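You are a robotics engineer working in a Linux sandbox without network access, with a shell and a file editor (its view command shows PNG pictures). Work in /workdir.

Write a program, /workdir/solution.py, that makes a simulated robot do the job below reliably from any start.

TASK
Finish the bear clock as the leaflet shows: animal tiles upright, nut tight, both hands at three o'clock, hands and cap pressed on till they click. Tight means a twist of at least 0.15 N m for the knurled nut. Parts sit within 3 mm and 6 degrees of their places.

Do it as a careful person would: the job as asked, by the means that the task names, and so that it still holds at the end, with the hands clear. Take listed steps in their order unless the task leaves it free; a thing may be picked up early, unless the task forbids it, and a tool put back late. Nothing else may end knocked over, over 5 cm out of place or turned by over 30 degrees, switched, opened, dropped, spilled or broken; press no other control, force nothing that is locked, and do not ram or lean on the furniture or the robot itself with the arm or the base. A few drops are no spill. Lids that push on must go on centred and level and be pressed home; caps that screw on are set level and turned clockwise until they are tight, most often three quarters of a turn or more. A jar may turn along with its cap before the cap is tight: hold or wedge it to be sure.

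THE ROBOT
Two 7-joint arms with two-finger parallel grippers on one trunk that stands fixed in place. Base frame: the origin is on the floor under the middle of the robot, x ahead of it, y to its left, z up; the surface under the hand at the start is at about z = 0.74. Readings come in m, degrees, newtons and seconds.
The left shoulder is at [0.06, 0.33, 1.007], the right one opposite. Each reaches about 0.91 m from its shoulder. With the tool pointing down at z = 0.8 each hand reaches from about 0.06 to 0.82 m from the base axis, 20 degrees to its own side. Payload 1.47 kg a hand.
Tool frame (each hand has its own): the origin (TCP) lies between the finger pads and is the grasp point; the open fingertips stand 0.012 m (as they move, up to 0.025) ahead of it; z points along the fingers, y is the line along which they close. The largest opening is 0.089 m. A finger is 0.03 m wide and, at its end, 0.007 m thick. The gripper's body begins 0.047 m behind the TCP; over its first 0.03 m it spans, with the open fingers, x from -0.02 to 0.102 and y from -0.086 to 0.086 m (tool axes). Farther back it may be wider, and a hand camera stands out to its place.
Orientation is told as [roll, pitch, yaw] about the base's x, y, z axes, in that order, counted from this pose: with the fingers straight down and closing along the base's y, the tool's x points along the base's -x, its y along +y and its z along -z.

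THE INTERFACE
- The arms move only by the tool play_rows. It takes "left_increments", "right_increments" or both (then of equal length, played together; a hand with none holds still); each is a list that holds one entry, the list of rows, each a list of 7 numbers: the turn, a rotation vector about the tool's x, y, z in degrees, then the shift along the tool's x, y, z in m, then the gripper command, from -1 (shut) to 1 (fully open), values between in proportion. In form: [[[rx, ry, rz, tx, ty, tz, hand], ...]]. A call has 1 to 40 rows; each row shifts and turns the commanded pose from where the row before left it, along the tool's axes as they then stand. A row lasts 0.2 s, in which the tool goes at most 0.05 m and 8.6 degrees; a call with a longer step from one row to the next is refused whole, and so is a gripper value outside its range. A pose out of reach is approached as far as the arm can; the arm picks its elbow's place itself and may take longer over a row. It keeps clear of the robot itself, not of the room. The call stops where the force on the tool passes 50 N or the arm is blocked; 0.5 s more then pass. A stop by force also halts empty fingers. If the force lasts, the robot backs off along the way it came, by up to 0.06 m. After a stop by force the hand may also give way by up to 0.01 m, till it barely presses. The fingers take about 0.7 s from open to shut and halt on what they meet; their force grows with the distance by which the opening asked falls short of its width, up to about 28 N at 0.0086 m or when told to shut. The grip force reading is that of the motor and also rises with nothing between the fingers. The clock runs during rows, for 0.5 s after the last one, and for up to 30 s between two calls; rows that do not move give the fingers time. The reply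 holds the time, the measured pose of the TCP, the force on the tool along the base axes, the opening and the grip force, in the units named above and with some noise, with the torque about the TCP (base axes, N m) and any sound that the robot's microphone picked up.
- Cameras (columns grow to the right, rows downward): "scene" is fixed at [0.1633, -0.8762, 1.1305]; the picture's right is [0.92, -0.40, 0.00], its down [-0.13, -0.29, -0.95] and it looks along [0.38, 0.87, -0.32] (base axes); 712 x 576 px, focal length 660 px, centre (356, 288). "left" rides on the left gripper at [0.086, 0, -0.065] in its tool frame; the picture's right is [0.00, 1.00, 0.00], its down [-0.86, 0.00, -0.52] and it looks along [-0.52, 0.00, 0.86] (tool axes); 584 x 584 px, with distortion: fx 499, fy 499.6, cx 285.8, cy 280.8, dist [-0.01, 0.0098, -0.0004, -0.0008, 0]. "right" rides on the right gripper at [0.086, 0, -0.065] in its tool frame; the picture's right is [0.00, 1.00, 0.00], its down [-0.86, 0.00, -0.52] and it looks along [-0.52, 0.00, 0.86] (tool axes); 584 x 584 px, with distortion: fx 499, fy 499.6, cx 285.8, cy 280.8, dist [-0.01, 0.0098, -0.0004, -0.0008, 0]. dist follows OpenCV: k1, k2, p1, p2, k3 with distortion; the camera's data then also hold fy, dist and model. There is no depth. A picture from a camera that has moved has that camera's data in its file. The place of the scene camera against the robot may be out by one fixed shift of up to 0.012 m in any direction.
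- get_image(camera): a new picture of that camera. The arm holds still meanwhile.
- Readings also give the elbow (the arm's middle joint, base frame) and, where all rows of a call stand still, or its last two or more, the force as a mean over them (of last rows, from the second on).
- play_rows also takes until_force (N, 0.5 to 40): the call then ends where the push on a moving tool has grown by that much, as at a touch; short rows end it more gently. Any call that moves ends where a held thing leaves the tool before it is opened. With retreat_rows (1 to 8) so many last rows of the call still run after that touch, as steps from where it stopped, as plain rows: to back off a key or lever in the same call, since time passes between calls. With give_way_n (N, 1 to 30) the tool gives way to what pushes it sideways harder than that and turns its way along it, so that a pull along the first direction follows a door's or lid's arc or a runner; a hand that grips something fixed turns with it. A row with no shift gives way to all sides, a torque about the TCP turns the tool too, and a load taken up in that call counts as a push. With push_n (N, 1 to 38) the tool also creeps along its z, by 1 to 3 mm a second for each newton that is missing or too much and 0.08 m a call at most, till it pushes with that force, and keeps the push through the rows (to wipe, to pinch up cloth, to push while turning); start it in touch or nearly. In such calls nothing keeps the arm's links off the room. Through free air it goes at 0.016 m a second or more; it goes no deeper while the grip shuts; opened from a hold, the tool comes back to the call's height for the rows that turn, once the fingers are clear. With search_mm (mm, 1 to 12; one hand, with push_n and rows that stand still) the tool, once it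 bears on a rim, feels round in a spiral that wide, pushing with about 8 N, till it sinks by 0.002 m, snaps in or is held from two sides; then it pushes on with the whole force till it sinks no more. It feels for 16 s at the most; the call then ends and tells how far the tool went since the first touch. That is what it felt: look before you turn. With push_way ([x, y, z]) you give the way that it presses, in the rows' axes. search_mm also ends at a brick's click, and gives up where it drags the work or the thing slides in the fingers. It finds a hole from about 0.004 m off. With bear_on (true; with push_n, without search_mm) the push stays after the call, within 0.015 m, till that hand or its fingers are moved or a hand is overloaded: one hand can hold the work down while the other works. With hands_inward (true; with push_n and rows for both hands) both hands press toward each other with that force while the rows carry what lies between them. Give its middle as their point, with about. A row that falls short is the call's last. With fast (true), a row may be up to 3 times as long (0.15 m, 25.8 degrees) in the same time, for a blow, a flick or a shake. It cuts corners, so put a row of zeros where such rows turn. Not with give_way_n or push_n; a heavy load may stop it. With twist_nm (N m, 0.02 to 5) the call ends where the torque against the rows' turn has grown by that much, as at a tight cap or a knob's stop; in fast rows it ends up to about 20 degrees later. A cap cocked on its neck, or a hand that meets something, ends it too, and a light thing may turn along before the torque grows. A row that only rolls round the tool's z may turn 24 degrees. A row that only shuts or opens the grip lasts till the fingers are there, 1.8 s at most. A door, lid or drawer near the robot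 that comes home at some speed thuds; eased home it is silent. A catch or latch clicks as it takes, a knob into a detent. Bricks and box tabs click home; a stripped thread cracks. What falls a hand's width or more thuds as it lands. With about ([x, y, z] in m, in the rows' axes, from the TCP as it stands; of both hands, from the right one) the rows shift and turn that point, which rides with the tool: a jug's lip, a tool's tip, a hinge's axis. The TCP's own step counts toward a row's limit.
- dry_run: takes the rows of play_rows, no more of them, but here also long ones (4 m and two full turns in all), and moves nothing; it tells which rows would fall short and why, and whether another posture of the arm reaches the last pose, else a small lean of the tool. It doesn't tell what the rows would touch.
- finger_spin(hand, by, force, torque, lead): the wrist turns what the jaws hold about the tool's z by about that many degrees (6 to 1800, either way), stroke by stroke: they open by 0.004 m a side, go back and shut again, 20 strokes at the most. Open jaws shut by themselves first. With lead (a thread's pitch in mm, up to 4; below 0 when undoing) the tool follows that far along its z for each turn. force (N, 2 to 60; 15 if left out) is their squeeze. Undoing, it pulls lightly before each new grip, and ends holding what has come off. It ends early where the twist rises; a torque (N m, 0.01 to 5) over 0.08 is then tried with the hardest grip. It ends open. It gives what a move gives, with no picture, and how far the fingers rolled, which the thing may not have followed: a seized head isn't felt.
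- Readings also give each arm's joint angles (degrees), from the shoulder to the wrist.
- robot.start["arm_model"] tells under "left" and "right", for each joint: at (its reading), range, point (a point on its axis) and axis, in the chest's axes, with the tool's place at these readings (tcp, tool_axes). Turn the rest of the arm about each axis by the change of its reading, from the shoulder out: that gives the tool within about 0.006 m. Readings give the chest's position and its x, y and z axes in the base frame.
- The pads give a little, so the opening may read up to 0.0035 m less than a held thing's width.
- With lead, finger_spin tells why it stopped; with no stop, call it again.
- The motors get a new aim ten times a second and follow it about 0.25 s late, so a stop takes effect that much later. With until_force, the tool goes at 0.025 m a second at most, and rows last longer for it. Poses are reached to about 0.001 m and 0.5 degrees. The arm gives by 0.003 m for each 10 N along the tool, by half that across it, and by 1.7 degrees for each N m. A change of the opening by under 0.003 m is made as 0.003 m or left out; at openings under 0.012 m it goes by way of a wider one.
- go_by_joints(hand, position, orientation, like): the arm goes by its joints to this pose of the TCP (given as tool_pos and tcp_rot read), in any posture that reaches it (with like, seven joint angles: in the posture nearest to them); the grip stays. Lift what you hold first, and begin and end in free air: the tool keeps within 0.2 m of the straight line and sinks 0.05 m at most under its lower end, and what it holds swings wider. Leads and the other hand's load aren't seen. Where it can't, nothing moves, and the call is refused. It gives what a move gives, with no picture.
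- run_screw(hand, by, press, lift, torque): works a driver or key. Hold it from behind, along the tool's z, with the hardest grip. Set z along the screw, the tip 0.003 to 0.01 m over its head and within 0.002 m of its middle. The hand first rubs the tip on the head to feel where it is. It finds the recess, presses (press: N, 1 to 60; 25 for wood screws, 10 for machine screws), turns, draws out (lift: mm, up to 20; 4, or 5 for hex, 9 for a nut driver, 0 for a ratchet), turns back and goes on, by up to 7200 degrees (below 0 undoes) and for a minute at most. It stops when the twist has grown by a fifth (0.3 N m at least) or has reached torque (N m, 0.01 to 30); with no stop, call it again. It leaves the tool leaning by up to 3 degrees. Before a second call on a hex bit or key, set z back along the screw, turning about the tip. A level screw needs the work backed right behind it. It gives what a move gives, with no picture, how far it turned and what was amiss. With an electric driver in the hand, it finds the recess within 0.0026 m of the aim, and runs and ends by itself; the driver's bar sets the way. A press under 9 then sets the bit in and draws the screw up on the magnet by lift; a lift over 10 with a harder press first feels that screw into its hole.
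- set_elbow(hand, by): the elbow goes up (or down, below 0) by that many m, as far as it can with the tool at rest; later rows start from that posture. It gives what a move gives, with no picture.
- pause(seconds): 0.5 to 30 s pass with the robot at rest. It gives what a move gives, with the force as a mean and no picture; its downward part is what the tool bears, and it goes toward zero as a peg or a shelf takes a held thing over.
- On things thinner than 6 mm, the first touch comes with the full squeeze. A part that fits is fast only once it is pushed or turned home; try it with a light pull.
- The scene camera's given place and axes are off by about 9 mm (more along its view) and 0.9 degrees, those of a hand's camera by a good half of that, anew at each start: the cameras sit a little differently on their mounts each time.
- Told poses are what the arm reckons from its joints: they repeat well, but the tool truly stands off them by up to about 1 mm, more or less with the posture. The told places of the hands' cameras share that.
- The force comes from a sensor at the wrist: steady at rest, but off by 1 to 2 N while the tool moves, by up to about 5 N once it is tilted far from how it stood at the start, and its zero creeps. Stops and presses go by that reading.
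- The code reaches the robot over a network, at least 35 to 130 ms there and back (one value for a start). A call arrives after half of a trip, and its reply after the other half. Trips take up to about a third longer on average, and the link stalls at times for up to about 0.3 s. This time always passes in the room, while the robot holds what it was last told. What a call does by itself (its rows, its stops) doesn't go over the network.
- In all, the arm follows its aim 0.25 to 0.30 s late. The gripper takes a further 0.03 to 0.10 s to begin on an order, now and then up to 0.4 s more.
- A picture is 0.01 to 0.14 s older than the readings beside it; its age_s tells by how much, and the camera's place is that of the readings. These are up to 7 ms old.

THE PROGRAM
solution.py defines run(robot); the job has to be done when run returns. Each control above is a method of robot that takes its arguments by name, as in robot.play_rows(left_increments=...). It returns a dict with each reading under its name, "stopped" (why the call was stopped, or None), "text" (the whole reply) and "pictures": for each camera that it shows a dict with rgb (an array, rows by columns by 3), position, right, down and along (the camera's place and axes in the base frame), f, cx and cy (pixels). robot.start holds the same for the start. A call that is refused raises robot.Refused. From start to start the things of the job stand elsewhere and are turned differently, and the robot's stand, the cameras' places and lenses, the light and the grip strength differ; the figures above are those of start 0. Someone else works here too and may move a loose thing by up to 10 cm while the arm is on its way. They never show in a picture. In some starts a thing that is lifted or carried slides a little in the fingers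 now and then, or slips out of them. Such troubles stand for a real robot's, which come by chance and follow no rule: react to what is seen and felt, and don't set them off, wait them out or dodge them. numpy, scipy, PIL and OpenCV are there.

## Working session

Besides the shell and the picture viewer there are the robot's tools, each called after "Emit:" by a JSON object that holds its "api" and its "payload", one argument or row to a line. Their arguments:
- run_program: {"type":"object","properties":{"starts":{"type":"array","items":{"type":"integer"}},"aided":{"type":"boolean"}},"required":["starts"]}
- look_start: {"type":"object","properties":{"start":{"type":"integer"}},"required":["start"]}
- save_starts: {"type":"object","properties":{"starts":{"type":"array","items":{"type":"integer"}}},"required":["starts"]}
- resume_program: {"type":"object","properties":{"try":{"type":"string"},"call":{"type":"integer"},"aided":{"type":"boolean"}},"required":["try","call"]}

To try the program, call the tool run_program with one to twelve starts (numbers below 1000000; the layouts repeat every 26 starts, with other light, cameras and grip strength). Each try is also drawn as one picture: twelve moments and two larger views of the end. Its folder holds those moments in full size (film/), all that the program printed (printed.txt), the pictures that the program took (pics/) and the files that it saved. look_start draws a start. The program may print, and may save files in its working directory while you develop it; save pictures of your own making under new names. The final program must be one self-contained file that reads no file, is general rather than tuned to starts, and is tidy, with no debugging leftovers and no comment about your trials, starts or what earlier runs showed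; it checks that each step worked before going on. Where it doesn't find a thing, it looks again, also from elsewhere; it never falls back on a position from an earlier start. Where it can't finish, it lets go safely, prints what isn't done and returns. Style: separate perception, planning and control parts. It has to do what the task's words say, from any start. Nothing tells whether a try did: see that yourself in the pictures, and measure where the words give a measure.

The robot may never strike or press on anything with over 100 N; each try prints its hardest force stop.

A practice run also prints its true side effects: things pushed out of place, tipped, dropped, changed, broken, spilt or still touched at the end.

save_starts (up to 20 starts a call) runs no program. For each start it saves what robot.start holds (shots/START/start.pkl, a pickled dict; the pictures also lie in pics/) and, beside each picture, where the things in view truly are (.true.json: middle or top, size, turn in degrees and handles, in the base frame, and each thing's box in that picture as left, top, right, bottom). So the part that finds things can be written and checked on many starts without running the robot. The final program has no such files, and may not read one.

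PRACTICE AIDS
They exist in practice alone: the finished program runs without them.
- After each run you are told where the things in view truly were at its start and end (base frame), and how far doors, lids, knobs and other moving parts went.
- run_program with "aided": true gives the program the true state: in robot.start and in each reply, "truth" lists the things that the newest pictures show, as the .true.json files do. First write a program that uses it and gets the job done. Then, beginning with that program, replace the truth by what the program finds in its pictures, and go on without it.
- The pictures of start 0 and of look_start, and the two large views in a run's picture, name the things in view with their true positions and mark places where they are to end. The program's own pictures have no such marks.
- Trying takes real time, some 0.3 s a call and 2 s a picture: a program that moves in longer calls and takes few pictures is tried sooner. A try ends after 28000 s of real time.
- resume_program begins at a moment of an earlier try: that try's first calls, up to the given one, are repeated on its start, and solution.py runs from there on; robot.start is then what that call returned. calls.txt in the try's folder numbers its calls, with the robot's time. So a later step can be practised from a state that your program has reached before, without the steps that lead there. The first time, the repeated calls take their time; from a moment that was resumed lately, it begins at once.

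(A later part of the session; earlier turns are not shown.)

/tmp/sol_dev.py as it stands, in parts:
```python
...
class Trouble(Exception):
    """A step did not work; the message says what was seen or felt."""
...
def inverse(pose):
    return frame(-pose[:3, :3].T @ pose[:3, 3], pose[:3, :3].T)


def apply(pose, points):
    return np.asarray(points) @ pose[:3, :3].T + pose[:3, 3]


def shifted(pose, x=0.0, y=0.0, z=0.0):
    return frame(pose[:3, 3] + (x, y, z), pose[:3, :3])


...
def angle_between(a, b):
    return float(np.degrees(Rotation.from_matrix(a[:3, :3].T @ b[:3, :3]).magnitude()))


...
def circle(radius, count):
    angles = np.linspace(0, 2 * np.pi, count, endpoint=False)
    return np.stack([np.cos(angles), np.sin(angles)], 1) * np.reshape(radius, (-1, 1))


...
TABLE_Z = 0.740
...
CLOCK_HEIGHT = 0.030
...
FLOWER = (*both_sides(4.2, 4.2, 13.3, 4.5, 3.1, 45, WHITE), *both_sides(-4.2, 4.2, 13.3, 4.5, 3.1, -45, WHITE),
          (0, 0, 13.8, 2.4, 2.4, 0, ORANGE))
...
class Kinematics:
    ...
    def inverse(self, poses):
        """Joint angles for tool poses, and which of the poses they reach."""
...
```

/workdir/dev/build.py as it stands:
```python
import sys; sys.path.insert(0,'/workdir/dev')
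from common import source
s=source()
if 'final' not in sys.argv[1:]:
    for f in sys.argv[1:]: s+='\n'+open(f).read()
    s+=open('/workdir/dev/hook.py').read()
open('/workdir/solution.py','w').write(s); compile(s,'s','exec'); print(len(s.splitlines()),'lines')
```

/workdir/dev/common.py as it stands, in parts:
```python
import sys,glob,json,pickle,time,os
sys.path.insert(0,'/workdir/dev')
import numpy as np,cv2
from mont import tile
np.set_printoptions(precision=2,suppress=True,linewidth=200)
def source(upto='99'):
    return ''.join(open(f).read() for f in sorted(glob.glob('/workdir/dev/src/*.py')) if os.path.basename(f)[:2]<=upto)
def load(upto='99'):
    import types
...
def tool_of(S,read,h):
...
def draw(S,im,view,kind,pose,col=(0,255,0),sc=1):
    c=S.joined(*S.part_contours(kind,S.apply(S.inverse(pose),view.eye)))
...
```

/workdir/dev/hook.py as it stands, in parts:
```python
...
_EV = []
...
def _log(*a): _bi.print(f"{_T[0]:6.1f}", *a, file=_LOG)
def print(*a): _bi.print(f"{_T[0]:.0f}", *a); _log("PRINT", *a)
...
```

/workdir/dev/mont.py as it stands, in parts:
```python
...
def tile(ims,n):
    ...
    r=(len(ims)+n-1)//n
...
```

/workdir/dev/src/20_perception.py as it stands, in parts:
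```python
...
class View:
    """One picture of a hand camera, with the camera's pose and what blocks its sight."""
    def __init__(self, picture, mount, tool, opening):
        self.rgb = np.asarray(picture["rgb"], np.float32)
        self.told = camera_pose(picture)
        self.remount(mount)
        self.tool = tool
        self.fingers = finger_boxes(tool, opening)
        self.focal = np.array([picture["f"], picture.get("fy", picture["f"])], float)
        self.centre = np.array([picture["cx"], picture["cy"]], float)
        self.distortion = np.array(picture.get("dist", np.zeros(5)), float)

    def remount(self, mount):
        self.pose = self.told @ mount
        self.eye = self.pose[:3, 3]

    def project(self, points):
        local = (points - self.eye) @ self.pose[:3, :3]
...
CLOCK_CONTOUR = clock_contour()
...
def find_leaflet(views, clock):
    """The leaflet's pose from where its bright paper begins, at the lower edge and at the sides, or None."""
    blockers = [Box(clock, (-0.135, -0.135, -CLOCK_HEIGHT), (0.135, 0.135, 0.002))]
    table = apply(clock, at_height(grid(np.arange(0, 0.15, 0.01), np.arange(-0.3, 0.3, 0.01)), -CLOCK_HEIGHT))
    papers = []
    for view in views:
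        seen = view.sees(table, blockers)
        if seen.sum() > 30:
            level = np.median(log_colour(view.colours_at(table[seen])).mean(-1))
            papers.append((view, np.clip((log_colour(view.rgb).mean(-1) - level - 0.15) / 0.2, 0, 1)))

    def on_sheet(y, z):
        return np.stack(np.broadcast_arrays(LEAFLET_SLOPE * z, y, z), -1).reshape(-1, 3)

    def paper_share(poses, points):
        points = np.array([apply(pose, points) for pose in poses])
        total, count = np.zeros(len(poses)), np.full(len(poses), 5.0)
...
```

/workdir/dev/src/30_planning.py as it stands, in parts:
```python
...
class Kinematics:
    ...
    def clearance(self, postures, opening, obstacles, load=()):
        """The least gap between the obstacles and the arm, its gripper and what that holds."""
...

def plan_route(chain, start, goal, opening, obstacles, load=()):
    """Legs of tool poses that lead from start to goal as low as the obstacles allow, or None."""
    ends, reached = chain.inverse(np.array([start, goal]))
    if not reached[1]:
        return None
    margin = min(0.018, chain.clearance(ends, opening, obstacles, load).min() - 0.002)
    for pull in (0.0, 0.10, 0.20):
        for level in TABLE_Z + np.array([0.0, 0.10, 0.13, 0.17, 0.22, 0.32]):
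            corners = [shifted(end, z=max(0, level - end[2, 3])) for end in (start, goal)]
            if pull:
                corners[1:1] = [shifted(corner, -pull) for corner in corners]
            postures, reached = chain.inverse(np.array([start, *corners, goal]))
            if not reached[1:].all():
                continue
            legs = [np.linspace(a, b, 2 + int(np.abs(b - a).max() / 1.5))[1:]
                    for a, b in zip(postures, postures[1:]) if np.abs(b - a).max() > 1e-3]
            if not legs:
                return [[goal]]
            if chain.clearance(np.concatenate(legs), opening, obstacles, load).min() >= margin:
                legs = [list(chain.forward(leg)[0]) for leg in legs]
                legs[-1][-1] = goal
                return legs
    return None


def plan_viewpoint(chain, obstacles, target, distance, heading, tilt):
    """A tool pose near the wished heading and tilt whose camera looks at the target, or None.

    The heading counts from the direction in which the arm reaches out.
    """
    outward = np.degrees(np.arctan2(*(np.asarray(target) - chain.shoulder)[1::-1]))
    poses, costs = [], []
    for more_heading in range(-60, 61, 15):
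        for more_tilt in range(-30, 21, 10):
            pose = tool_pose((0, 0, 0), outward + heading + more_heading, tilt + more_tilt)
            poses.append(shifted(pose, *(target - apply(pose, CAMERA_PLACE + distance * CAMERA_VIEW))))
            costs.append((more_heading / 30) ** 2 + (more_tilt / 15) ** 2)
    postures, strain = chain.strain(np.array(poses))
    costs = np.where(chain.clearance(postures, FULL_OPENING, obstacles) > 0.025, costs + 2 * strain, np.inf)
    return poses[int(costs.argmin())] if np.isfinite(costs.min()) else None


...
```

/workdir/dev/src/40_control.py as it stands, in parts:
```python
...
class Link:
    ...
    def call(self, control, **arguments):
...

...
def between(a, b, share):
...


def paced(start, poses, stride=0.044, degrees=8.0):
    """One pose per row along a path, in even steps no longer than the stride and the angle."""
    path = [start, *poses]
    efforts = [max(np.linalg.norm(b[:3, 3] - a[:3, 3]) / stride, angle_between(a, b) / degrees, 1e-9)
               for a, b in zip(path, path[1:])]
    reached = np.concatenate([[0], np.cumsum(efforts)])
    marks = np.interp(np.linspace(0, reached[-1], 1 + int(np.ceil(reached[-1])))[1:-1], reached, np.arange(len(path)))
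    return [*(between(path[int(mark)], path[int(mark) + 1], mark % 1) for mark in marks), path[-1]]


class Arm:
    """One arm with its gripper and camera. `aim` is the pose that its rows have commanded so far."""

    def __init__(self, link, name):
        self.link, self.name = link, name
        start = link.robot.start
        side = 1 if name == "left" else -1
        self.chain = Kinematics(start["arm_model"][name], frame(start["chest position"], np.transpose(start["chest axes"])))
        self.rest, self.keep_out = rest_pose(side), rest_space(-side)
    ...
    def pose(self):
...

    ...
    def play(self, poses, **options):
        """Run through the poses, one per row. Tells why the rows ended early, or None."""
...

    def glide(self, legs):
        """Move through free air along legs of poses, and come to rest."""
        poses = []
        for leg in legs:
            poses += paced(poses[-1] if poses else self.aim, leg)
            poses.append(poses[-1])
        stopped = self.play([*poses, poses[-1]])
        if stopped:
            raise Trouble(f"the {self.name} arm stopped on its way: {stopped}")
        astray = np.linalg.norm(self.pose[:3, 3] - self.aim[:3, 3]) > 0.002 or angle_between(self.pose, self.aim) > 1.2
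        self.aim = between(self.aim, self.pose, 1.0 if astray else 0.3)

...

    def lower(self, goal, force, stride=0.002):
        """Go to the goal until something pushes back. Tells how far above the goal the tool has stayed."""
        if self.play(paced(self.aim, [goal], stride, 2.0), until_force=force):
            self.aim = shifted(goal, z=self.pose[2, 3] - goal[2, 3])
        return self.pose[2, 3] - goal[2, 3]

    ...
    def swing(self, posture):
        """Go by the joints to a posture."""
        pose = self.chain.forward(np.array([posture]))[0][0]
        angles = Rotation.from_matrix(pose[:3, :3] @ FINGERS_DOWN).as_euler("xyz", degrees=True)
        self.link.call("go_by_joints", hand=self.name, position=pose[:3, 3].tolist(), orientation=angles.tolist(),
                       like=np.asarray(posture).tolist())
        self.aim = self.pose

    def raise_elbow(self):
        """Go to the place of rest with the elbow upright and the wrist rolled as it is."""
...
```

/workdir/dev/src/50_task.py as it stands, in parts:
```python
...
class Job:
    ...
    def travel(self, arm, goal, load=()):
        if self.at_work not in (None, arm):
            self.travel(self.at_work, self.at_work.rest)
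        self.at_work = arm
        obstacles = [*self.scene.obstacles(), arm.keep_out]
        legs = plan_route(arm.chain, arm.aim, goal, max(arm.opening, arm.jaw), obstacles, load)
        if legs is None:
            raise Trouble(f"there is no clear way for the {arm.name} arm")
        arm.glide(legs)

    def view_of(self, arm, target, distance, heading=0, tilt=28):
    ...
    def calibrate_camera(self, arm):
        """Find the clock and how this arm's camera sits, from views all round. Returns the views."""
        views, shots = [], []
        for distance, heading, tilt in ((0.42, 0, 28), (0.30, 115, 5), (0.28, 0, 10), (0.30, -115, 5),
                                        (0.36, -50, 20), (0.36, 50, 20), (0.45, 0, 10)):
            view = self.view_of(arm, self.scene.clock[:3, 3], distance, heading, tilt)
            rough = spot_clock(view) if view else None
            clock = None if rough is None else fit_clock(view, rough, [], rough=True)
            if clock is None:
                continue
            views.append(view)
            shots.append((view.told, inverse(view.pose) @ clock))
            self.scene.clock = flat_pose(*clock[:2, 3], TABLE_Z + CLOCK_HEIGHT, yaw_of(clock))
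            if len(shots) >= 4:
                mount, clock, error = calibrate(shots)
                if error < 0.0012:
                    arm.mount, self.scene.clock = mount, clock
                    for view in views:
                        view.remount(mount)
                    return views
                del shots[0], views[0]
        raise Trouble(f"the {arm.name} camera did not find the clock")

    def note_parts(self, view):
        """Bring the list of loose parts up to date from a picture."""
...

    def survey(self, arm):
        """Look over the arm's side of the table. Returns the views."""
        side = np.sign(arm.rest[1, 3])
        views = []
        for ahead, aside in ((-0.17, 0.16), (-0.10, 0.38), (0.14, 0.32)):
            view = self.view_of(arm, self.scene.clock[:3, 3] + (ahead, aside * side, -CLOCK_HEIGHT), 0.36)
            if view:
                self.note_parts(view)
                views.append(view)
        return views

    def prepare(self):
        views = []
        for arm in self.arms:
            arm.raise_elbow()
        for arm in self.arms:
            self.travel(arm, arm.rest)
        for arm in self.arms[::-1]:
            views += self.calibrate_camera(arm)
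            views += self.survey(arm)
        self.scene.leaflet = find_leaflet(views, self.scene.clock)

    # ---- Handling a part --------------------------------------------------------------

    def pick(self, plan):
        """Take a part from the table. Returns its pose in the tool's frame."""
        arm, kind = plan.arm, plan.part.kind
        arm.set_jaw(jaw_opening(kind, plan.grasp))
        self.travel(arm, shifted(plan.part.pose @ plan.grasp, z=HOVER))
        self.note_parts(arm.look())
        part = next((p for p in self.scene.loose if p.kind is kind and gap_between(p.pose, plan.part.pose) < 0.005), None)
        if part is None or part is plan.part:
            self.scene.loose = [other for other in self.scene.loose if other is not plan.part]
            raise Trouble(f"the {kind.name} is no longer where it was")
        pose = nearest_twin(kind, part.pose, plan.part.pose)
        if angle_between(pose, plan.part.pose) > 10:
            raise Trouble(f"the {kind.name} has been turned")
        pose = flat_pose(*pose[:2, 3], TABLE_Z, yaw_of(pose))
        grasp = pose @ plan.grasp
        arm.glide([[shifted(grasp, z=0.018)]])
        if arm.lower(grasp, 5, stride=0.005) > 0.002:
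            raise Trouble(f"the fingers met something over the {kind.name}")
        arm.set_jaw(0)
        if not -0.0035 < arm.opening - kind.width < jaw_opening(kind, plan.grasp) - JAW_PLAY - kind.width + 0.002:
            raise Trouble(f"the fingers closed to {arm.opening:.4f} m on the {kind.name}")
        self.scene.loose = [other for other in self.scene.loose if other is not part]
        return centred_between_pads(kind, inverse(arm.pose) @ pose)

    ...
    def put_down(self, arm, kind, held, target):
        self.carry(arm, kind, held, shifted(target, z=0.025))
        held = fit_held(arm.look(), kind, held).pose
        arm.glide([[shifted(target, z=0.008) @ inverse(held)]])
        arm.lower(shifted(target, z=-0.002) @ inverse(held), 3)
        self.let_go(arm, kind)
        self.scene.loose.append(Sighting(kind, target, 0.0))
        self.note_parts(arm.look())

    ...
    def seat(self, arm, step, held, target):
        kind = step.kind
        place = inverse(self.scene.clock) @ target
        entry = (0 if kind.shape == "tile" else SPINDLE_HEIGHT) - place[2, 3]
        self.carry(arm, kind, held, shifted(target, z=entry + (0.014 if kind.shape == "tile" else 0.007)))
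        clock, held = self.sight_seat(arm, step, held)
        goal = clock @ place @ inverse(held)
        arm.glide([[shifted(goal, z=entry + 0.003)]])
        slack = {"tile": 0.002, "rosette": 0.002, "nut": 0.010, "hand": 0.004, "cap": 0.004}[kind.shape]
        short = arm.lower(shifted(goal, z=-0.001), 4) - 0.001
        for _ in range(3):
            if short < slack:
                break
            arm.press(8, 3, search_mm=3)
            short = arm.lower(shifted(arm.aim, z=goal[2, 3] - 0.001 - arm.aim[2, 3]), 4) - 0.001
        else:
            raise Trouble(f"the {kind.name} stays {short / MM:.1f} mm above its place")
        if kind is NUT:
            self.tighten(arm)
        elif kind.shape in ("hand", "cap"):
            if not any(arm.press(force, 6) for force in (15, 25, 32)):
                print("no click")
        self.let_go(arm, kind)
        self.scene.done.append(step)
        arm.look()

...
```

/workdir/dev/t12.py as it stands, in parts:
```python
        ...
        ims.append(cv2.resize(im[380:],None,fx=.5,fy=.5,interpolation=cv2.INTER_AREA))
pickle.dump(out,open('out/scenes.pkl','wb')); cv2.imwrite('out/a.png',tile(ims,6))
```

```bash
cd /workdir; cut -c1-260 runs/010_start0/log.txt
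```

```text
   1.7 #1 l go_by_   [ 319.6  340.2 1029.2] F [-0.2, 0.0, -0.2] Mz 0.0 w 0.0889 J [  -3  -44    1  143    1   81 -151]  
   4.4 #2 r go_by_   [ 320.2 -339.6 1029.8] F [0.1, 0.0, -0.1] Mz 0.0 w 0.0889 J [   0  -44   -2  143   -1   81 -135]  
   9.3 #3 l play_r 21  [ 320.2  339.9 1030.2] F [0.0, 0.4, -0.4] Mz 0.0 w 0.0889 J [-44 -52  28 142  22  87 -27]  
  10.6 #4 l play_r 3  [ 320.1  339.9 1030.1] F [-0.2, 0.3, -0.1] Mz 0.0 w 0.0889 J [-44 -52  28 142  21  87 -27]  
  15.2 #5 r play_r 19  [ 320.4 -340.  1029.8] F [0.1, 0.0, 0.0] Mz 0.0 w 0.0889 J [-36 -49  23 142  17  85 -22]  
  18.5 #6 r play_r 13  [ 620.9  -11.1 1091.3] F [-0.5, 0.1, 0.0] Mz -0.04 w 0.0889 J [-21  21  60  92 -26  51  16]  
  18.5 #7 picture 0 right pose-aim [ 0.14  0.14  0.32 -0.12 -0.    0.09]
  18.5    clock [-1.08  0.39 -5.66 -0.67 -0.25 -3.  ]
  23.0 #8 r play_r 17  [586.6  35.6 966.3] F [0.2, -0.2, 0.0] Mz 0.0 w 0.0889 J [  2  53  64  60 -41  90 -93]  
  23.0 #9 picture 1 right pose-aim [-0.53  0.17  0.51  0.22 -0.14 -0.07]
  23.0    clock [ 1.76 -1.88 -3.79  0.36 -0.35 -1.76]
  27.6 #10 r play_r 17  [661.8  17.5 952.4] F [-0.1, 0.1, 0.1] Mz 0.0 w 0.0889 J [  4  47  46  65 -35  70  16]  
  27.6 #11 picture 2 right pose-aim [-0.06  0.33 -0.13 -0.03  0.07  0.17]
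  27.6    clock [-2.64 -1.29 -4.7  -0.62 -0.15 -1.33]
  32.2 #12 r play_r 17  [632.9 -45.4 967.3] F [0.0, 0.2, 0.0] Mz -0.01 w 0.0889 J [ 12  40  27  63 -22  83 121]  
  32.2 #13 picture 3 right pose-aim [ 0.16 -0.22 -0.13  0.15  0.21 -0.15]
  32.2    clock [-0.29  1.33 -4.04  0.02  0.65 -2.79]
  32.2    calib [ 3.86 -3.3  -6.22  0.15 -0.53 -0.2 ] [633.15   8.7  769.96] 0.17 err 0.68
  36.5 #14 r play_r 16  [ 439.4 -162.1 1001.4] F [-0.4, 0.4, 0.1] Mz -0.04 w 0.0889 J [  0 -33  23 149  22  35 -16]  
  36.5 #15 picture 4 right pose-aim [-0.29  0.17  0.05 -0.11 -0.07  0.07]
  36.5    parts 1.3s ['blue  456.6 -67.9 60 q0.99', 'hen t 509.3 -258.4 -89 q0.92', 'pigle 566.2 -208.5 4 q0.67', 'yello 623.0 -204.6 72 q0.88']
  40.2 #16 r play_r 8  [ 508.  -369.6 1001.2] F [-0.4, 0.6, -0.2] Mz -0.05 w 0.0889 J [-20 -24  15 144  12  31  -8]  
  40.2 #17 picture 5 right pose-aim [ 0.19  0.34  0.47 -0.14 -0.    0.13]
  40.2    parts 1.5s ['hen t 508.5 -257.7 -89 q0.93', 'pigle 564.4 -208.1 3 q0.62', 'yello 622.1 -203.9 72 q0.89', 'long  600.4 -336.3 173 q0.99', 'short 557.1 -409.9 120 q0.91']
  44.2 #18 r play_r 8  [ 747.2 -311.  1001.2] F [-0.4, 0.5, -0.1] Mz -0.04 w 0.0889 J [-15  24  19  92 -12  38   8]  
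  44.2 #19 picture 6 right pose-aim [-0.26 -0.69  0.23 -0.04  0.07 -0.18]
  44.2    parts 1.3s ['yello 621.1 -204.8 71 q0.89']
  49.0 #20 r play_r 13  [ 319.9 -339.7 1030.3] F [0.1, 0.1, 0.1] Mz 0.0 w 0.0889 J [-21 -45  13 143  10  82 -13]  
  52.3 #21 l play_r 13  [ 613.1   19.1 1090.5] F [-0.3, 0.7, -0.4] Mz 0.0 w 0.0889 J [-93 -22 111  94  29  52 -17]  
  52.3 #22 picture 7 left pose-aim [-0.41  0.51  0.63  0.1  -0.21  0.08]
  52.3    clock [-0.18  0.77 -5.32  0.12 -0.37 -2.78]
  56.9 #23 l play_r 17  [641.4  62.7 966. ] F [-0.9, 0.6, -0.5] Mz -0.02 w 0.0889 J [-120  -56  110   61   46   91   91]  
  56.9 #24 picture 8 left pose-aim [-0.1   0.04  0.76  0.01 -0.07 -0.09]
  56.9    clock [-1.82 -1.24 -5.96  0.36  0.51  1.99]
  61.4 #25 l play_r 17  [654.2  -4.7 952. ] F [-0.2, 0.3, -0.6] Mz 0.0 w 0.0889 J [-119  -47  128   70   39   70  -19]  
  61.4 #26 picture 9 left pose-aim [ 0.02 -0.02  0.17 -0.05  0.14 -0.13]
  61.4    clock [-2.83  1.28 -5.55  0.23 -0.47 -2.44]
  66.0 #27 l play_r 17  [593.3 -19.3 966.6] F [-0.2, -0.2, -0.2] Mz 0.0 w 0.0889 J [-129  -41  147   64   25   84 -123]  
  66.0 #28 picture 10 left pose-aim [-0.31 -0.04  0.32 -0.15  0.07  0.07]
  66.0    clock [ 0.9   0.15 -6.18 -0.61  0.02 -1.  ]
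  66.0    calib [ 1.11  1.01 -5.3  -0.31  0.38  0.3 ] [633.21   8.71 770.01] -0.09 err 0.38
  70.8 #29 l play_r 18  [ 438.9  178.7 1001.4] F [-0.3, 0.4, -0.3] Mz 0.01 w 0.0889 J [-127   37  150  150  -31   37   23]  
  70.8 #30 picture 11 left pose-aim [-0.43 -0.17  0.02  0.04  0.14  0.06]
  70.8    parts 0.8s ['pink  442.4 177.2 62 q0.99', 'yello 508.3 255.9 3 q0.96', 'cow t 575.5 173.6 88 q0.90', 'blue  631.8 239.9 79 q0.95', 'roset 409.0 306.0 22 q0.91']
  74.1 #31 l play_r 8  [ 507.7  385.6 1002. ] F [-0.1, 0.5, 0.2] Mz 0.0 w 0.0889 J [-143   30  138  142  -35   36   26]  
  74.1 #32 picture 12 left pose-aim [ 0.13 -0.04 -0.16 -0.03  0.07 -0.08]
  74.1    parts 0.9s ['yello 507.5 255.9 3 q0.80', 'blue  630.9 239.7 79 q0.79', 'green 643.3 350.8 41 q0.98', 'roset 408.6 306.6 22 q0.87', 'knurl 694.1 402.4 17 q0.84']
  77.5 #33 l play_r 8  [ 747.2  328.5 1001.6] F [-0.6, 0.4, -0.2] Mz -0.02 w 0.0889 J [-142  -30  133   91   33   42  -20]  
  77.5 #34 picture 13 left pose-aim [-0.19  0.18 -0.02 -0.07  0.07 -0.  ]
  77.5    parts 0.8s ['blue  630.3 239.8 80 q0.90', 'green 642.9 350.9 41 q0.88', 'panda 712.7 205.0 -28 q0.69', 'knurl 694.0 402.5 17 q0.81', 'cap 852.9 371.5 -0 q0.77']
  77.5    leaflet (array([800.51,  76.44]), -1) 10.6s
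  77.5 PLAN rosette True ('left', array([408.62, 306.55]), 'tilt', 10, 'cost', np.float64(1.27)) 0.1s
  90.5 #35 l play_r 1  [ 747.1  328.5 1001.6] F [-0.5, 0.5, -0.2] Mz -0.01 w 0.0508 J [-142  -30  133   91   33   42  -20]  
  94.0 #36 l play_r 14  [408.7 308.6 814.3] F [-0.3, 0.4, -0.2] Mz -0.01 w 0.0508 J [-71 -33  84 150  35  42  73]  
  94.0 #37 picture 14 left pose-aim [ 0.11  0.05 -0.34 -0.08  0.14  0.01]
  94.0    parts 0.7s ['roset 409.2 305.7 24 q0.79']
  96.2 #38 l play_r 3  [408.5 307.6 787.7] F [-0.5, 0.7, -0.1] Mz 0.0 w 0.0508 J [-79 -31  94 150  37  36  74]  
  97.7 #39 l play_r 4 {'until_force': 5} [410.  307.4 768.7] F [-0.3, 0.3, -0.4] Mz -0.02 w 0.0508 J [-86 -30 102 150  39  33  73]  
  99.0 #40 l play_r 1  [409.6 308.1 768.7] F [-0.2, 0.3, -0.4] Mz -0.01 w 0.0396 J [-86 -30 101 150  39  33  73]  
 100.2 #41 l play_r 3  [409.5 307.8 798.5] F [-0.3, 0.6, -0.4] Mz -0.02 w 0.0396 J [-76 -31  90 150  35  39  74]  
 104.3 #42 l play_r 16  [634.6  11.6 853.3] F [-0.4, 0.5, -0.3] Mz -0.01 w 0.0396 J [-117  -58  126   68   36   73   82]  
 104.3 #43 picture 15 left pose-aim [ 0.49  0.09  0.37  0.09 -0.07 -0.14]
 104.3    held rosette [ 0.48 -0.07  0.49 -0.46  0.18 -0.27] q0.67 0.0s
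 104.3    clock [ 0.26 -0.41 -0.08  0.01  0.02  0.  ]
 105.8 #44 l play_r 3  [634.3  10.3 848.9] F [-0.6, 0.3, -0.5] Mz -0.02 w 0.0396 J [-117  -59  126   68   36   73   82]  
 111.7 #45 l play_r 26 {'until_force': 4} [634.4   9.2 798.5] F [-1.4, 0.6, 2.8] Mz -0.03 w 0.0396 J [-117  -63  127   70   38   68   82]  
 112.9 #46 l play_r 1  [633.8   9.7 796.1] F [-0.2, 0.1, -0.3] Mz -0.02 w 0.0508 J [-117  -63  127   71   38   67   82]  
 114.4 #47 l play_r 4  [633.7   9.9 851.5] F [-0.5, 0.1, -0.5] Mz -0.01 w 0.0508 J [-117  -59  126   68   35   73   82]  
 114.4 #48 picture 16 left pose-aim [-0.53  0.02  0.97 -0.   -0.07 -0.02]
 114.4 PLAN knurled nut True ('left', array([694.05, 402.46]), 'tilt', 0, 'cost', np.float64(1.21)) 0.0s
 115.8 #49 l play_r 1  [633.7   9.8 851.4] F [-0.5, 0.3, -0.3] Mz -0.02 w 0.0349 J [-117  -59  126   68   35   73   82]  
 121.0 #50 l play_r 22  [693.9 402.5 813.2] F [-0.6, 0.3, -0.3] Mz 0.01 w 0.0349 J [-159  -50  140   81   33   62 -113]  
 121.0 #51 picture 17 left pose-aim [-0.03  0.1  -0.2   0.   -0.14 -0.02]
 121.0    parts 0.7s ['green 642.2 351.3 41 q0.74', 'knurl 693.8 402.5 14 q0.53']
 123.2 #52 l play_r 3  [694.2 401.9 785.5] F [-0.6, 0.3, -0.2] Mz 0.0 w 0.0349 J [-158  -53  139   81   38   60 -117]  
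 124.6 #53 l play_r 4 {'until_force': 5} [693.6 402.1 767.6] F [-0.3, 0.0, -0.1] Mz 0.01 w 0.0349 J [-158  -55  140   81   39   58 -118]  
 125.7 #54 l play_r 1  [693.7 402.4 767.7] F [-0.4, 0.3, -0.4] Mz 0.0 w 0.0245 J [-158  -55  140   81   39   58 -118]  
 127.0 #55 l play_r 3  [693.9 401.8 797.5] F [-0.3, 0.0, -0.3] Mz 0.0 w 0.0245 J [-157  -52  138   81   37   61 -117]  
 131.2 #56 l play_r 17  [632.6   8.3 852. ] F [-0.2, 0.5, -0.8] Mz 0.0 w 0.0245 J [-129  -49  146   72   28   67 -120]  
 131.2 #57 picture 18 left pose-aim [ 0.47  0.07  0.49 -0.    0.14  0.07]
 131.2    held knurled nut [-0.49  0.52  0.69  0.31 -0.26  2.01] q0.65 0.0s
 131.2    clock [-0.09  0.29  0.   -0.04  0.04  0.01]
 132.9 #58 l play_r 3  [633.1   8.1 847.9] F [-0.5, 0.4, -0.9] Mz 0.0 w 0.0245 J [-129  -49  146   72   28   68 -122]  
 137.5 #59 l play_r 22 {'until_force': 4} [633.    8.3 811.4] F [-0.4, 0.0, 0.0] Mz 0.01 w 0.0245 J [-130  -52  148   73   28   63 -122]  stopped in row 20 (left hand): TOUCHong as t
 197.5 #60 l finger  {'by': 1800, 'force': 15, 'torque': 0.25, 'lead': 1.25} [632.7   8.1 809.3] F [-0.4, 0.0, -0.3] Mz 0.0 w 0.0364 J [-119  -61  127   71   47   71 -170] {'fingers rolled': 940.0, 'strokes': 6} 
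 266.4 #61 l finger  {'by': 1800, 'force': 15, 'torque': 0.25, 'lead': 1.25} [632.9   8.3 807. ] F [-0.6, 0.5, -0.4] Mz 0.0 w 0.0353 J [-117  -62  124   72   50   71 -162] {'fingers rolled': 1070.0, 'strokes': 7} 
 291.1 #62 l finger  {'by': 1800, 'force': 15, 'torque': 0.25, 'lead': 1.25} [632.7   8.7 807. ] F [-0.6, -0.1, -0.2] Mz 0.01 w 0.0353 J [-115  -66  117   72   57   74 -104] {'fingers rolled': 153.0, 'strokes': 3} the twist at the wrist rose to the torque aske
 292.2 #63 l play_r 1  [632.7   8.7 807. ] F [-0.6, 0.0, -0.5] Mz 0.01 w 0.0464 J [-115  -66  117   72   57   74 -104]  
 293.7 #64 l play_r 4  [632.6   8.3 853.5] F [-0.6, 0.3, -0.2] Mz 0.0 w 0.0464 J [-115  -63  114   70   55   79 -102]  
 293.7 #65 picture 19 left pose-aim [ 0.28 -0.02 -0.35  0.    0.    0.  ]
 293.7 PLAN panda tile True ('left', array([712.67, 204.97]), 'tilt', 0, 'cost', np.float64(0.43)) 0.1s
 295.1 #66 l play_r 1  [632.5   8.2 853.4] F [-0.4, 0.1, -0.4] Mz 0.0 w 0.0403 J [-115  -63  114   70   55   79 -102]  
 298.2 #67 l play_r 12  [712.3 205.1 815.7] F [-0.5, 0.1, -0.3] Mz 0.01 w 0.0403 J [-136  -66  118   69   56   76 -132]  
 298.2 #68 picture 20 left pose-aim [ 0.05  0.27 -0.06  0.   -0.07  0.04]
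 298.2    parts 0.7s ['panda 713.4 206.3 -29 q0.64']
 300.4 #69 l play_r 3  [713.2 206.4 788. ] F [-0.4, 0.0, -0.4] Mz 0.01 w 0.0403 J [-136  -68  119   69   57   73 -132]  
 301.9 #70 l play_r 4 {'until_force': 5} [713.4 205.9 770.5] F [-0.5, 0.1, -0.1] Mz 0.0 w 0.0403 J [-136  -69  120   69   58   72 -133]  
 303.2 #71 l play_r 1  [713.4 205.8 770.7] F [-0.5, 0.1, -0.5] Mz 0.01 w 0.0292 J [-136  -69  120   69   58   72 -133]  
 304.5 #72 l play_r 3  [713.  206.2 800.5] F [0.0, 0.5, -0.5] Mz 0.0 w 0.0292 J [-136  -67  119   69   57   74 -133]  
 307.2 #73 l play_r 10  [633.1 113.6 815.1] F [-0.3, -0.1, -0.4] Mz 0.0 w 0.0292 J [-114  -62  112   87   59   72 -100]  
 307.2 #74 picture 21 left pose-aim [-0.26  0.19 -0.28  0.    0.07  0.08]
 307.2    held panda tile [ 0.99 -0.81  0.76  0.81  0.13 -0.49] q0.70 0.0s
 307.2    clock [-0.85  0.21 -0.02 -0.02  0.05  0.02]
 308.7 #75 l play_r 3  [631.2 114.5 803.1] F [-0.7, -0.1, -0.5] Mz 0.01 w 0.0292 J [-114  -62  113   88   60   71 -101]  
 310.7 #76 l play_r 5 {'until_force': 4} [631.9 114.8 795.6] F [0.0, 0.6, 0.3] Mz 0.03 w 0.0292 J [-114  -63  113   88   61   70 -101]  stopped in row 5 (left hand): TOUCHong as th
 311.8 #77 l play_r 1  [631.6 114.4 795.3] F [-0.7, 0.3, -0.3] Mz 0.0 w 0.04 J [-114  -63  113   88   61   70 -101]  
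 313.3 #78 l play_r 4  [631.  114.4 840.7] F [-0.4, 0.0, -0.1] Mz 0.0 w 0.04 J [-113  -59  110   87   58   74 -100]  
 313.3 #79 picture 22 left pose-aim [ 0.18  0.3  -0.07  0.12 -0.08  0.08]
 313.3 PLAN cow tile True ('right', array([575.49, 173.62]), 'tilt', 10, 'cost', np.float64(1.04)) 0.1s
 314.8 #80 r play_r 1  [ 320.  -340.  1030.3] F [-0.2, 0.0, 0.4] Mz 0.0 w 0.0403 J [-21 -45  13 143  10  82 -13]  
 318.5 #81 l play_r 14  [ 319.9  338.6 1030.3] F [-0.4, -0.2, -0.2] Mz 0.0 w 0.04 J [-76 -71  40 139  39 103 -50]  
 323.0 #82 r play_r 19  [575.1 175.2 818.2] F [-0.4, 0.0, 0.3] Mz -0.02 w 0.04 J [ 26  60  30  58 -22  60 -36]  
 323.0 #83 picture 23 right pose-aim [-0.14 -0.32 -0.29  0.04  0.07  0.13]
 323.0    parts 0.8s ['cow t 574.7 173.0 88 q0.82', 'blue  631.0 239.9 80 q0.66']
 325.3 #84 r play_r 3  [574.7 174.6 791.4] F [-0.5, 0.1, 0.4] Mz -0.01 w 0.04 J [ 26  62  30  59 -22  57 -37]  
 326.8 #85 r play_r 4 {'until_force': 5} [574.7 174.3 772.8] F [-0.3, 0.0, 0.5] Mz 0.0 w 0.04 J [ 27  63  29  60 -22  55 -37]  
 327.9 #86 r play_r 1  [574.8 174.2 772.9] F [-0.4, 0.0, 0.6] Mz 0.0 w 0.0292 J [ 27  63  29  60 -22  55 -37]  
 329.2 #87 r play_r 3  [574.5 174.8 803.4] F [-0.6, -0.2, 0.2] Mz -0.02 w 0.0292 J [ 26  61  30  59 -22  58 -37]  
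 333.9 #88 r play_r 20  [634.3 -95.8 817.1] F [-0.5, 0.3, 0.2] Mz 0.0 w 0.0288 J [ 13  33  12 100 -17  39  35]  
 333.9 #89 picture 24 right pose-aim [ 0.03 -0.38 -0.13 -0.18 -0.07 -0.14]
 333.9    held cow tile [ 0.35  0.49  0.03 -0.06  1.95  0.78] q0.47 0.0s
 333.9    clock [-0.77  0.3  -0.04 -0.    0.02  0.19]
 335.4 #90 r play_r 3  [632.2 -96.7 805.9] F [-0.4, 0.3, 0.2] Mz -0.01 w 0.0288 J [ 13  33  11 103 -18  34  37]  
 336.9 #91 r play_r 5 {'until_force': 4} [632.1 -96.6 802.5] F [-0.7, 0.3, 0.6] Mz -0.01 w 0.0288 J [ 14  34  11 103 -18  34  37]  stopped in row 4 (right hand): TOUCHong as t
 354.2 #92 r play_r 3 {'push_n': 8, 'search_mm': 3} [ 628.6 -100.2  802.5] F [3.0, -1.2, -0.2] Mz -0.04 w 0.0288 J [ 15  33   9 103 -19  35  37] {'the right tool went since the first touch': [-0.0037, -0.0036, 0.0002]} 
 355.5 #93 r play_r 3 {'until_force': 4} [ 628.9 -100.5  802.4] F [0.1, 0.3, 0.7] Mz -0.02 w 0.0288 J [ 14  33  10 103 -18  35  36]  stopped in row 3 (right hand): TOUCHong as t
 372.8 #94 r play_r 3 {'push_n': 8, 'search_mm': 3} [ 624.3 -104.7  802.1] F [2.0, -1.3, 8.2] Mz -0.04 w 0.0288 J [ 15  32   9 104 -18  35  37] {'the right tool went since the first touch': [-0.005, -0.0043, -0.0001]} 
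 374.1 #95 r play_r 3 {'until_force': 4} [ 624.4 -104.5  802.1] F [0.2, 0.1, 1.4] Mz -0.03 w 0.0288 J [ 15  32   9 104 -18  35  36]  stopped in row 3 (right hand): TOUCHong as t
 391.4 #96 r play_r 3 {'push_n': 8, 'search_mm': 3} [ 620.8 -107.9  802.1] F [-0.8, 2.6, 5.3] Mz 0.02 w 0.0288 J [ 16  32   8 106 -17  34  39] {'the right tool went since the first touch': [-0.0038, -0.0036, 0.0]} 
 392.7 #97 r play_r 3 {'until_force': 4} [ 620.2 -108.2  802.1] F [-1.0, 3.0, 0.6] Mz -0.01 w 0.0288 J [ 16  31   8 106 -16  34  38]  stopped in row 3 (right hand): TOUCHong as t
 392.7 PRINT the cow tile stays 4.2 mm above its place
 392.7 PRINT Not done: the cow tile stays 4.2 mm above its place
```

```bash
cd /workdir; cat >> dev/common.py <<'E'
def kinds(S): return {k.name:k for k in S.TILES+S.FITTINGS}
def events(run):
    if not os.path.isdir(run): run=sorted(glob.glob(f'/workdir/runs/{int(run):03d}_*'))[0]
    return pickle.load(open(run+'/ev.pkl','rb'))
def view_of(S,D,i):
    e=D['ev'][i]; p=dict(e['pic']); p['rgb']=cv2.imdecode(p['rgb'],1)
    return S.View(p,D['mounts'][e['arm']],e['tool'],e['opening'])
def bgr(v,sc=1,gamma=1):
    im=(255*(v.rgb[...,::-1]/255)**gamma).astype(np.uint8).copy()
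    return im if sc==1 else cv2.resize(im,None,fx=sc,fy=sc,interpolation=cv2.INTER_CUBIC)
def dots(im,px,col,sc=1):
    for u in px: cv2.circle(im,tuple(np.round(((u+.5)*sc-.5)*16).astype(int)),8,col,-1,cv2.LINE_AA,4)
def delta(S,a,b):
    e=S.inverse(a)@b
    return np.r_[e[:3,3]*1e3,S.Rotation.from_matrix(e[:3,:3]).as_rotvec(degrees=True)]
def crop(im,c,r):
    x,y=np.round(c).astype(int); return cv2.copyMakeBorder(im,r,r,r,r,0)[max(y,0):max(y,0)+2*r,max(x,0):max(x,0)+2*r]
E
cat > dev/v.py <<'E'
# v.py run scale cols i1 i2 ...   (overlay of recorded fits)
from common import *
S=load('30'); K=kinds(S)
D=events(sys.argv[1]); sc=float(sys.argv[2]); ims=[]
for a in sys.argv[4:]:
    raw=a.endswith('r'); i=int(a.rstrip('r'))
    v=view_of(S,D,i); im=bgr(v,sc,.7)
    for f in ([] if raw else D['ev'][i]['fits']):
        if f[0]=='clock' and f[2] is not None: dots(im,v.project(S.apply(f[2],S.CLOCK_CONTOUR.points)),(255,0,0),sc)
        elif f[1]: draw(S,im,v,K[f[1]],f[2],sc=sc)
    cv2.putText(im,str(i),(5,20),0,.7,(0,255,255),2); ims.append(im)
cv2.imwrite('out/a.png',tile(ims,int(sys.argv[3])))
E
python dev/v.py 10 1.5 2 15 18 21 24
```

```text
(no output)
```

View /workdir/out/a.png

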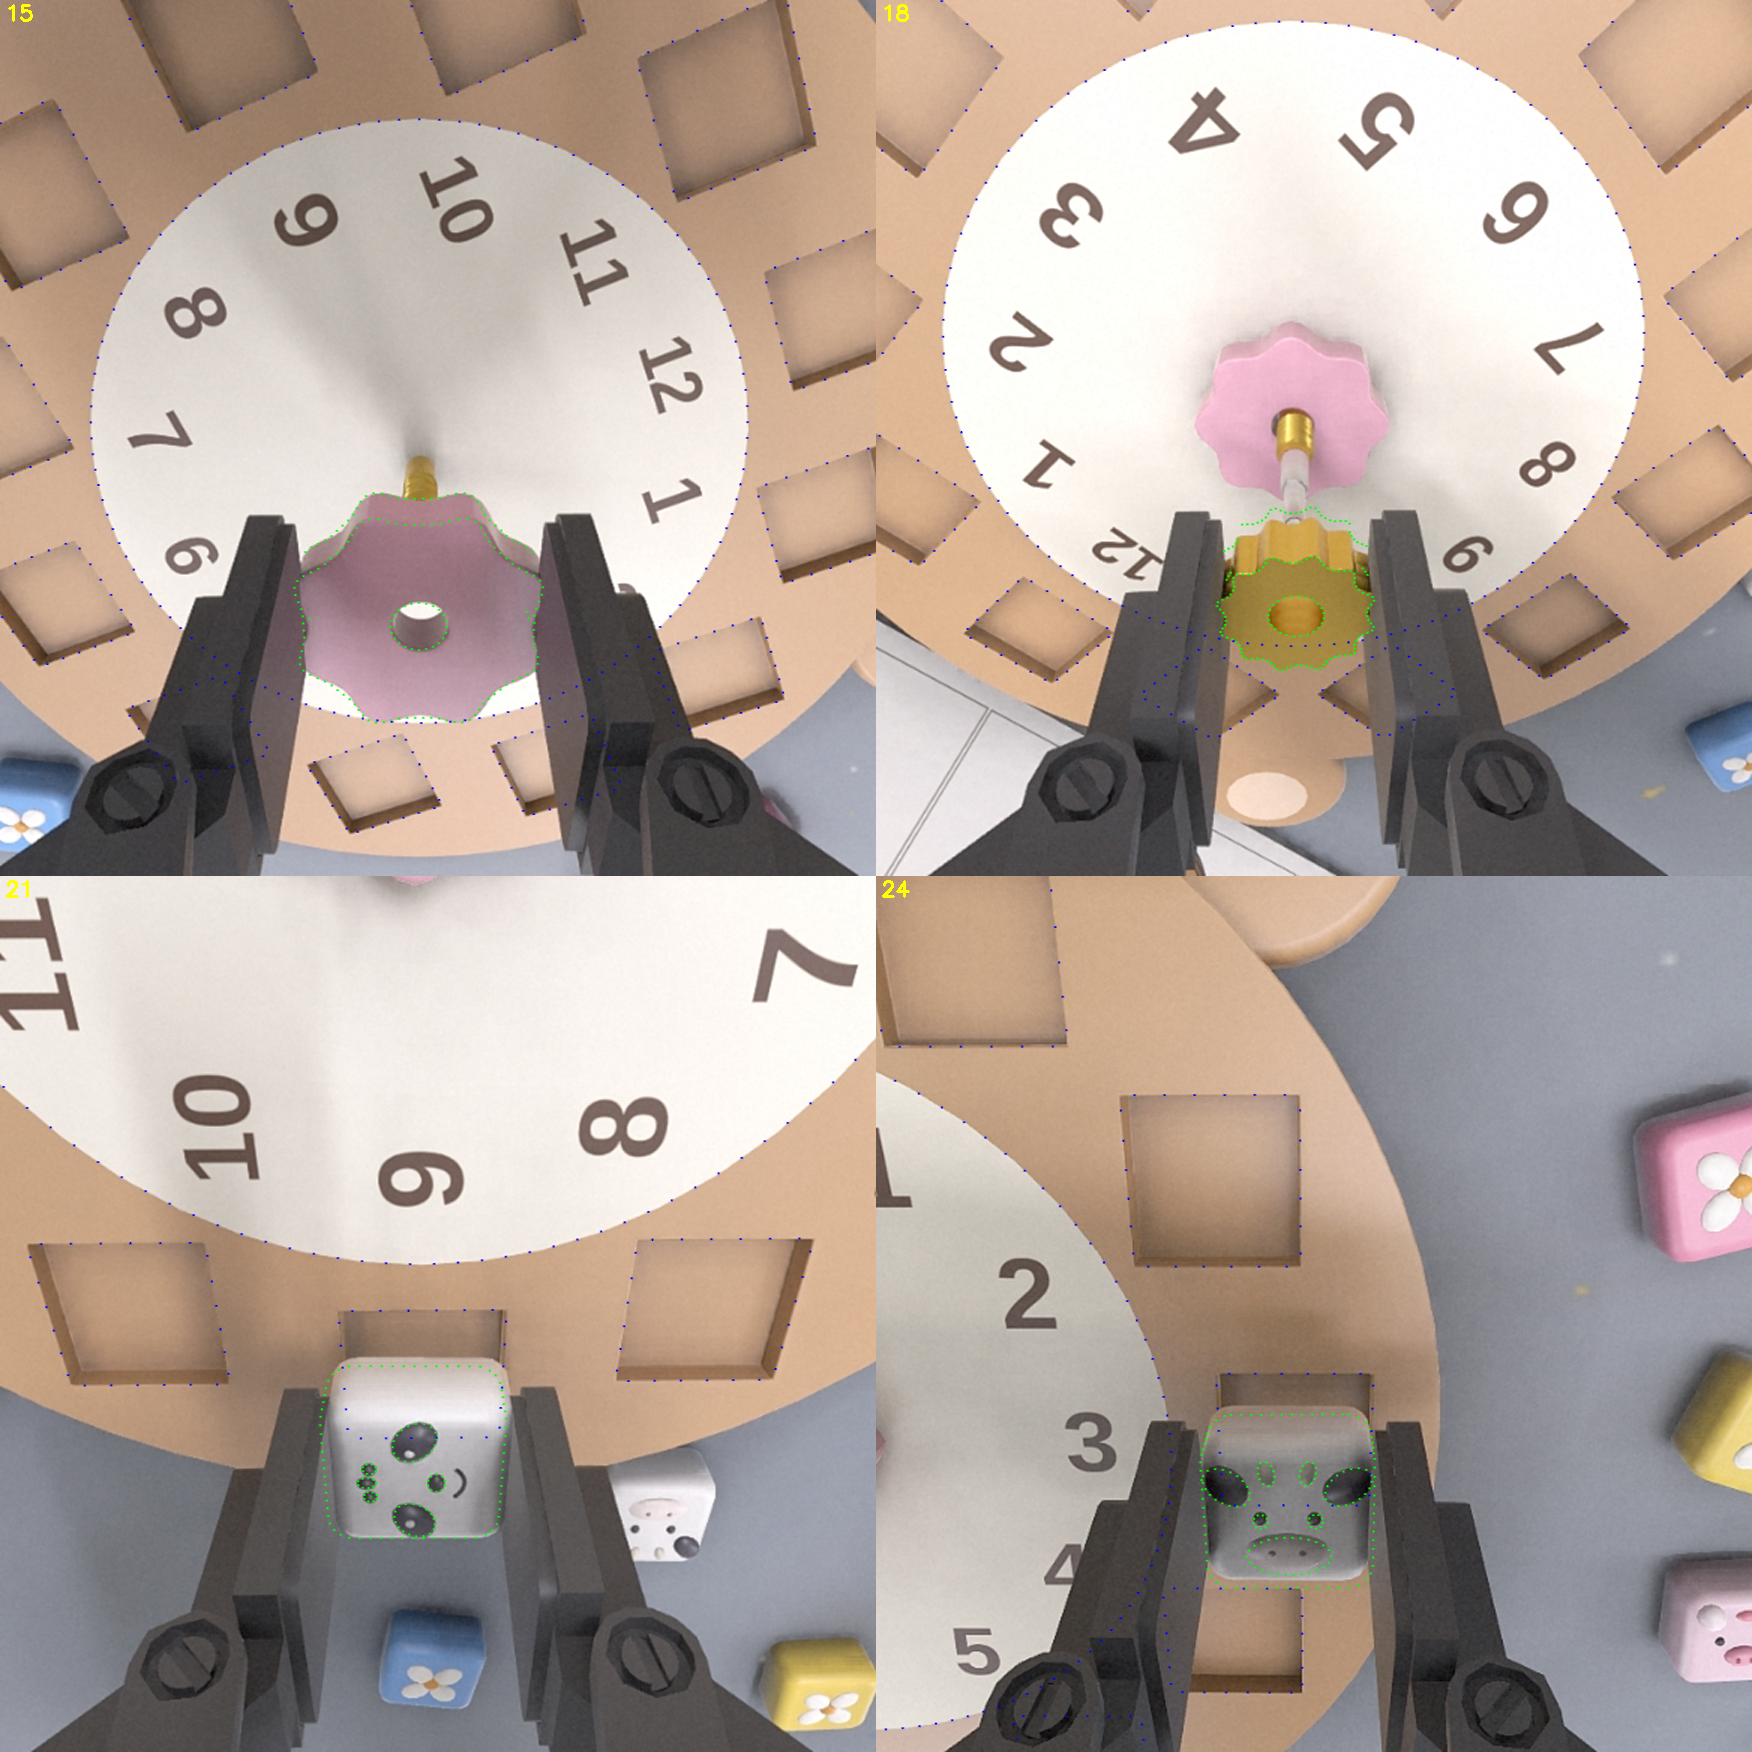

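```bash
cd /workdir; python - <<'E'
p='dev/src/30_planning.py'; s=open(p).read()
a=s.index("def plan_route"); b=s.index("def plan_viewpoint")
s=s[:a]+'''def plan_route(chain, start, goal, opening, obstacles, load=()):
    """Postures that lead from the tool pose start to goal, as low as the obstacles allow, or None."""
    ends, reached = chain.inverse(np.array([start, goal]))
    if not reached[1]:
        return None
    margin = min(0.018, chain.clearance(ends, opening, obstacles, load).min() - 0.002)
    for pull, level in product((0.0, 0.10, 0.20), TABLE_Z + np.array([0.0, 0.10, 0.13, 0.17, 0.22, 0.32])):
        rise, fall = (shifted(end, z=max(0, level - end[2, 3])) for end in (start, goal))
        detour = [shifted(rise, -pull), shifted(fall, -pull)] if pull else []
        for corners in ([rise, *detour], [*detour, fall], [rise, *detour, fall]):
            postures, reached = chain.inverse(np.array([*corners, goal]))
            path = [ends[0]]
            for posture in postures:
                if np.abs(posture - path[-1]).max() > 0.01:
                    path.append(posture)
            steps = [np.linspace(a, b, 2 + int(np.abs(b - a).max() / 1.5)) for a, b in zip(path, path[1:])]
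            if reached.all() and chain.clearance(np.concatenate([ends, *steps]), opening, obstacles, load).min() >= margin:
                return path[1:]
    return None


'''+s[b:]
open(p,'w').write(s)
p='dev/src/40_control.py'; s=open(p).read()
a=s.index("    def glide("); b=s.index("    def lower(")
s=s[:a]+'''    def glide(self, goal):
        """Move a short, straight way through free air, and come to rest."""
        stopped = self.play([*paced(self.aim, goal), goal])
        if stopped:
            raise Trouble(f"the {self.name} arm stopped on its way: {stopped}")
        astray = np.linalg.norm(self.pose[:3, 3] - goal[:3, 3]) > 0.002 or angle_between(self.pose, goal) > 1.2
        self.aim = between(goal, self.pose, 1.0 if astray else 0.2)

    def rise(self, height):
        self.glide(shifted(self.aim, z=height))

'''+s[b:]
a=s.index("def paced("); b=s.index("class Arm")
s=s[:a]+'''def paced(start, goal, stride=0.04, degrees=8.0):
    """One pose per row on the way to a goal, in even steps no longer than the stride and the angle."""
    count = 1 + int(max(np.linalg.norm(goal[:3, 3] - start[:3, 3]) / stride, angle_between(start, goal) / degrees))
    return [between(start, goal, (row + 1) / count) for row in range(count)]


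'''+s[b:]
s=s.replace("paced(self.aim, [goal], stride, 2.0)","paced(self.aim, goal, stride, 2.0)")
s=s.replace('''        self.link.call("go_by_joints", hand=self.name, position=pose[:3, 3].tolist(), orientation=angles.tolist(),
                       like=np.asarray(posture).tolist())
        self.aim = self.pose
''','''        stopped = self.link.call("go_by_joints", hand=self.name, position=pose[:3, 3].tolist(),
                                 orientation=angles.tolist(), like=np.asarray(posture).tolist())["stopped"]
        self.aim = self.pose if stopped else pose
        if stopped:
            raise Trouble(f"the {self.name} arm stopped on its way: {stopped}")
''')
open(p,'w').write(s)
p='dev/src/50_task.py'; s=open(p).read()
s=s.replace('''        legs = plan_route(arm.chain, arm.aim, goal, max(arm.opening, arm.jaw), obstacles, load)
        if legs is None:
            raise Trouble(f"there is no clear way for the {arm.name} arm")
        arm.glide(legs)
''','''        route = plan_route(arm.chain, arm.aim, goal, max(arm.opening, arm.jaw), obstacles, load)
        if route is None:
            raise Trouble(f"there is no clear way for the {arm.name} arm")
        for posture in route:
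            arm.swing(posture)
''')
import re
s=s.replace("arm.glide([[shifted(grasp, z=0.018)]])","arm.glide(shifted(grasp, z=0.018))").replace("arm.glide([[shifted(target, z=0.008) @ inverse(held)]])","arm.glide(shifted(target, z=0.008) @ inverse(held))").replace("arm.glide([[shifted(goal, z=entry + 0.003)]])","arm.glide(shifted(goal, z=entry + 0.003))")
a=s.index("    def survey("); b=s.index("    # ---- Handling")
s=s[:a]+'''    def survey(self, arm):
        """Views over the arm's side of the table."""
        side = np.sign(arm.rest[1, 3])
        targets = [(-0.17, 0.16 * side), (0.14, 0.32 * side), (-0.10, 0.38 * side)]
        views = [self.view_of(arm, self.scene.clock[:3, 3] + (*target, -CLOCK_HEIGHT), 0.36) for target in targets]
        return [view for view in views if view]

    def prepare(self):
        views = []
        for arm in self.arms:
            arm.raise_elbow()
        for arm in self.arms[::-1]:
            self.calibrate_camera(arm)
            views += self.survey(arm)
        self.scene.leaflet = find_leaflet(views, self.scene.clock)
        for view in views:
            self.note_parts(view)

'''+s[b:]
s=s.replace('''                    for arm in self.arms:
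                        self.survey(arm)
''','''                    for arm in self.arms:
                        for view in self.survey(arm):
                            self.note_parts(view)
''')
s=s.replace('''views from all round. Returns the views."""''','''views from all round."""''').replace('''from views all round. Returns the views."""
        views, shots = [], []''','''from views all round."""
        shots = []''').replace("            views.append(view)\n            shots.append","            shots.append").replace('''                    for view in views:
                        view.remount(mount)
                    return views
                del shots[0], views[0]''','''                    return
                del shots[0]''')
open(p,'w').write(s)
p='dev/src/20_perception.py'; s=open(p).read()
s=s.replace('''        self.remount(mount)
''','''        self.pose = self.told @ mount
        self.eye = self.pose[:3, 3]
''').replace('''    def remount(self, mount):
        self.pose = self.told @ mount
        self.eye = self.pose[:3, 3]

''','')
open(p,'w').write(s)
E
cat > dev/x1.py <<'E'
def _collect(self):
    self.prepare()
    parts=list(self.scene.loose)
    for arm in self.arms:
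        side=np.sign(arm.rest[1,3]); seen=set()
        for p in sorted(parts,key=lambda p:p.pose[0,3]):
            key='f' if p.kind.marks is FLOWER else p.kind.name
            if p.pose[1,3]*side<0 or key in seen: continue
            seen.add(key); _log('TARGET',p.kind.name)
            t=apply(p.pose,(.3*p.kind.blade,0,.006))
            for hd,tl,d in((0,30,.16),(0,-10,.17),(75,0,.16),(140,-5,.17),(-75,0,.16),(-140,-5,.17)):
                try:
                    v=self.view_of(arm,t,d,hd,tl)
                    if v: _EV[v.n]['target']=(p.kind.name,p.pose)
                except Trouble as e: print(e)
Job.run=_collect
E
python dev/build.py dev/x1.py
```

```text
1534 lines
```

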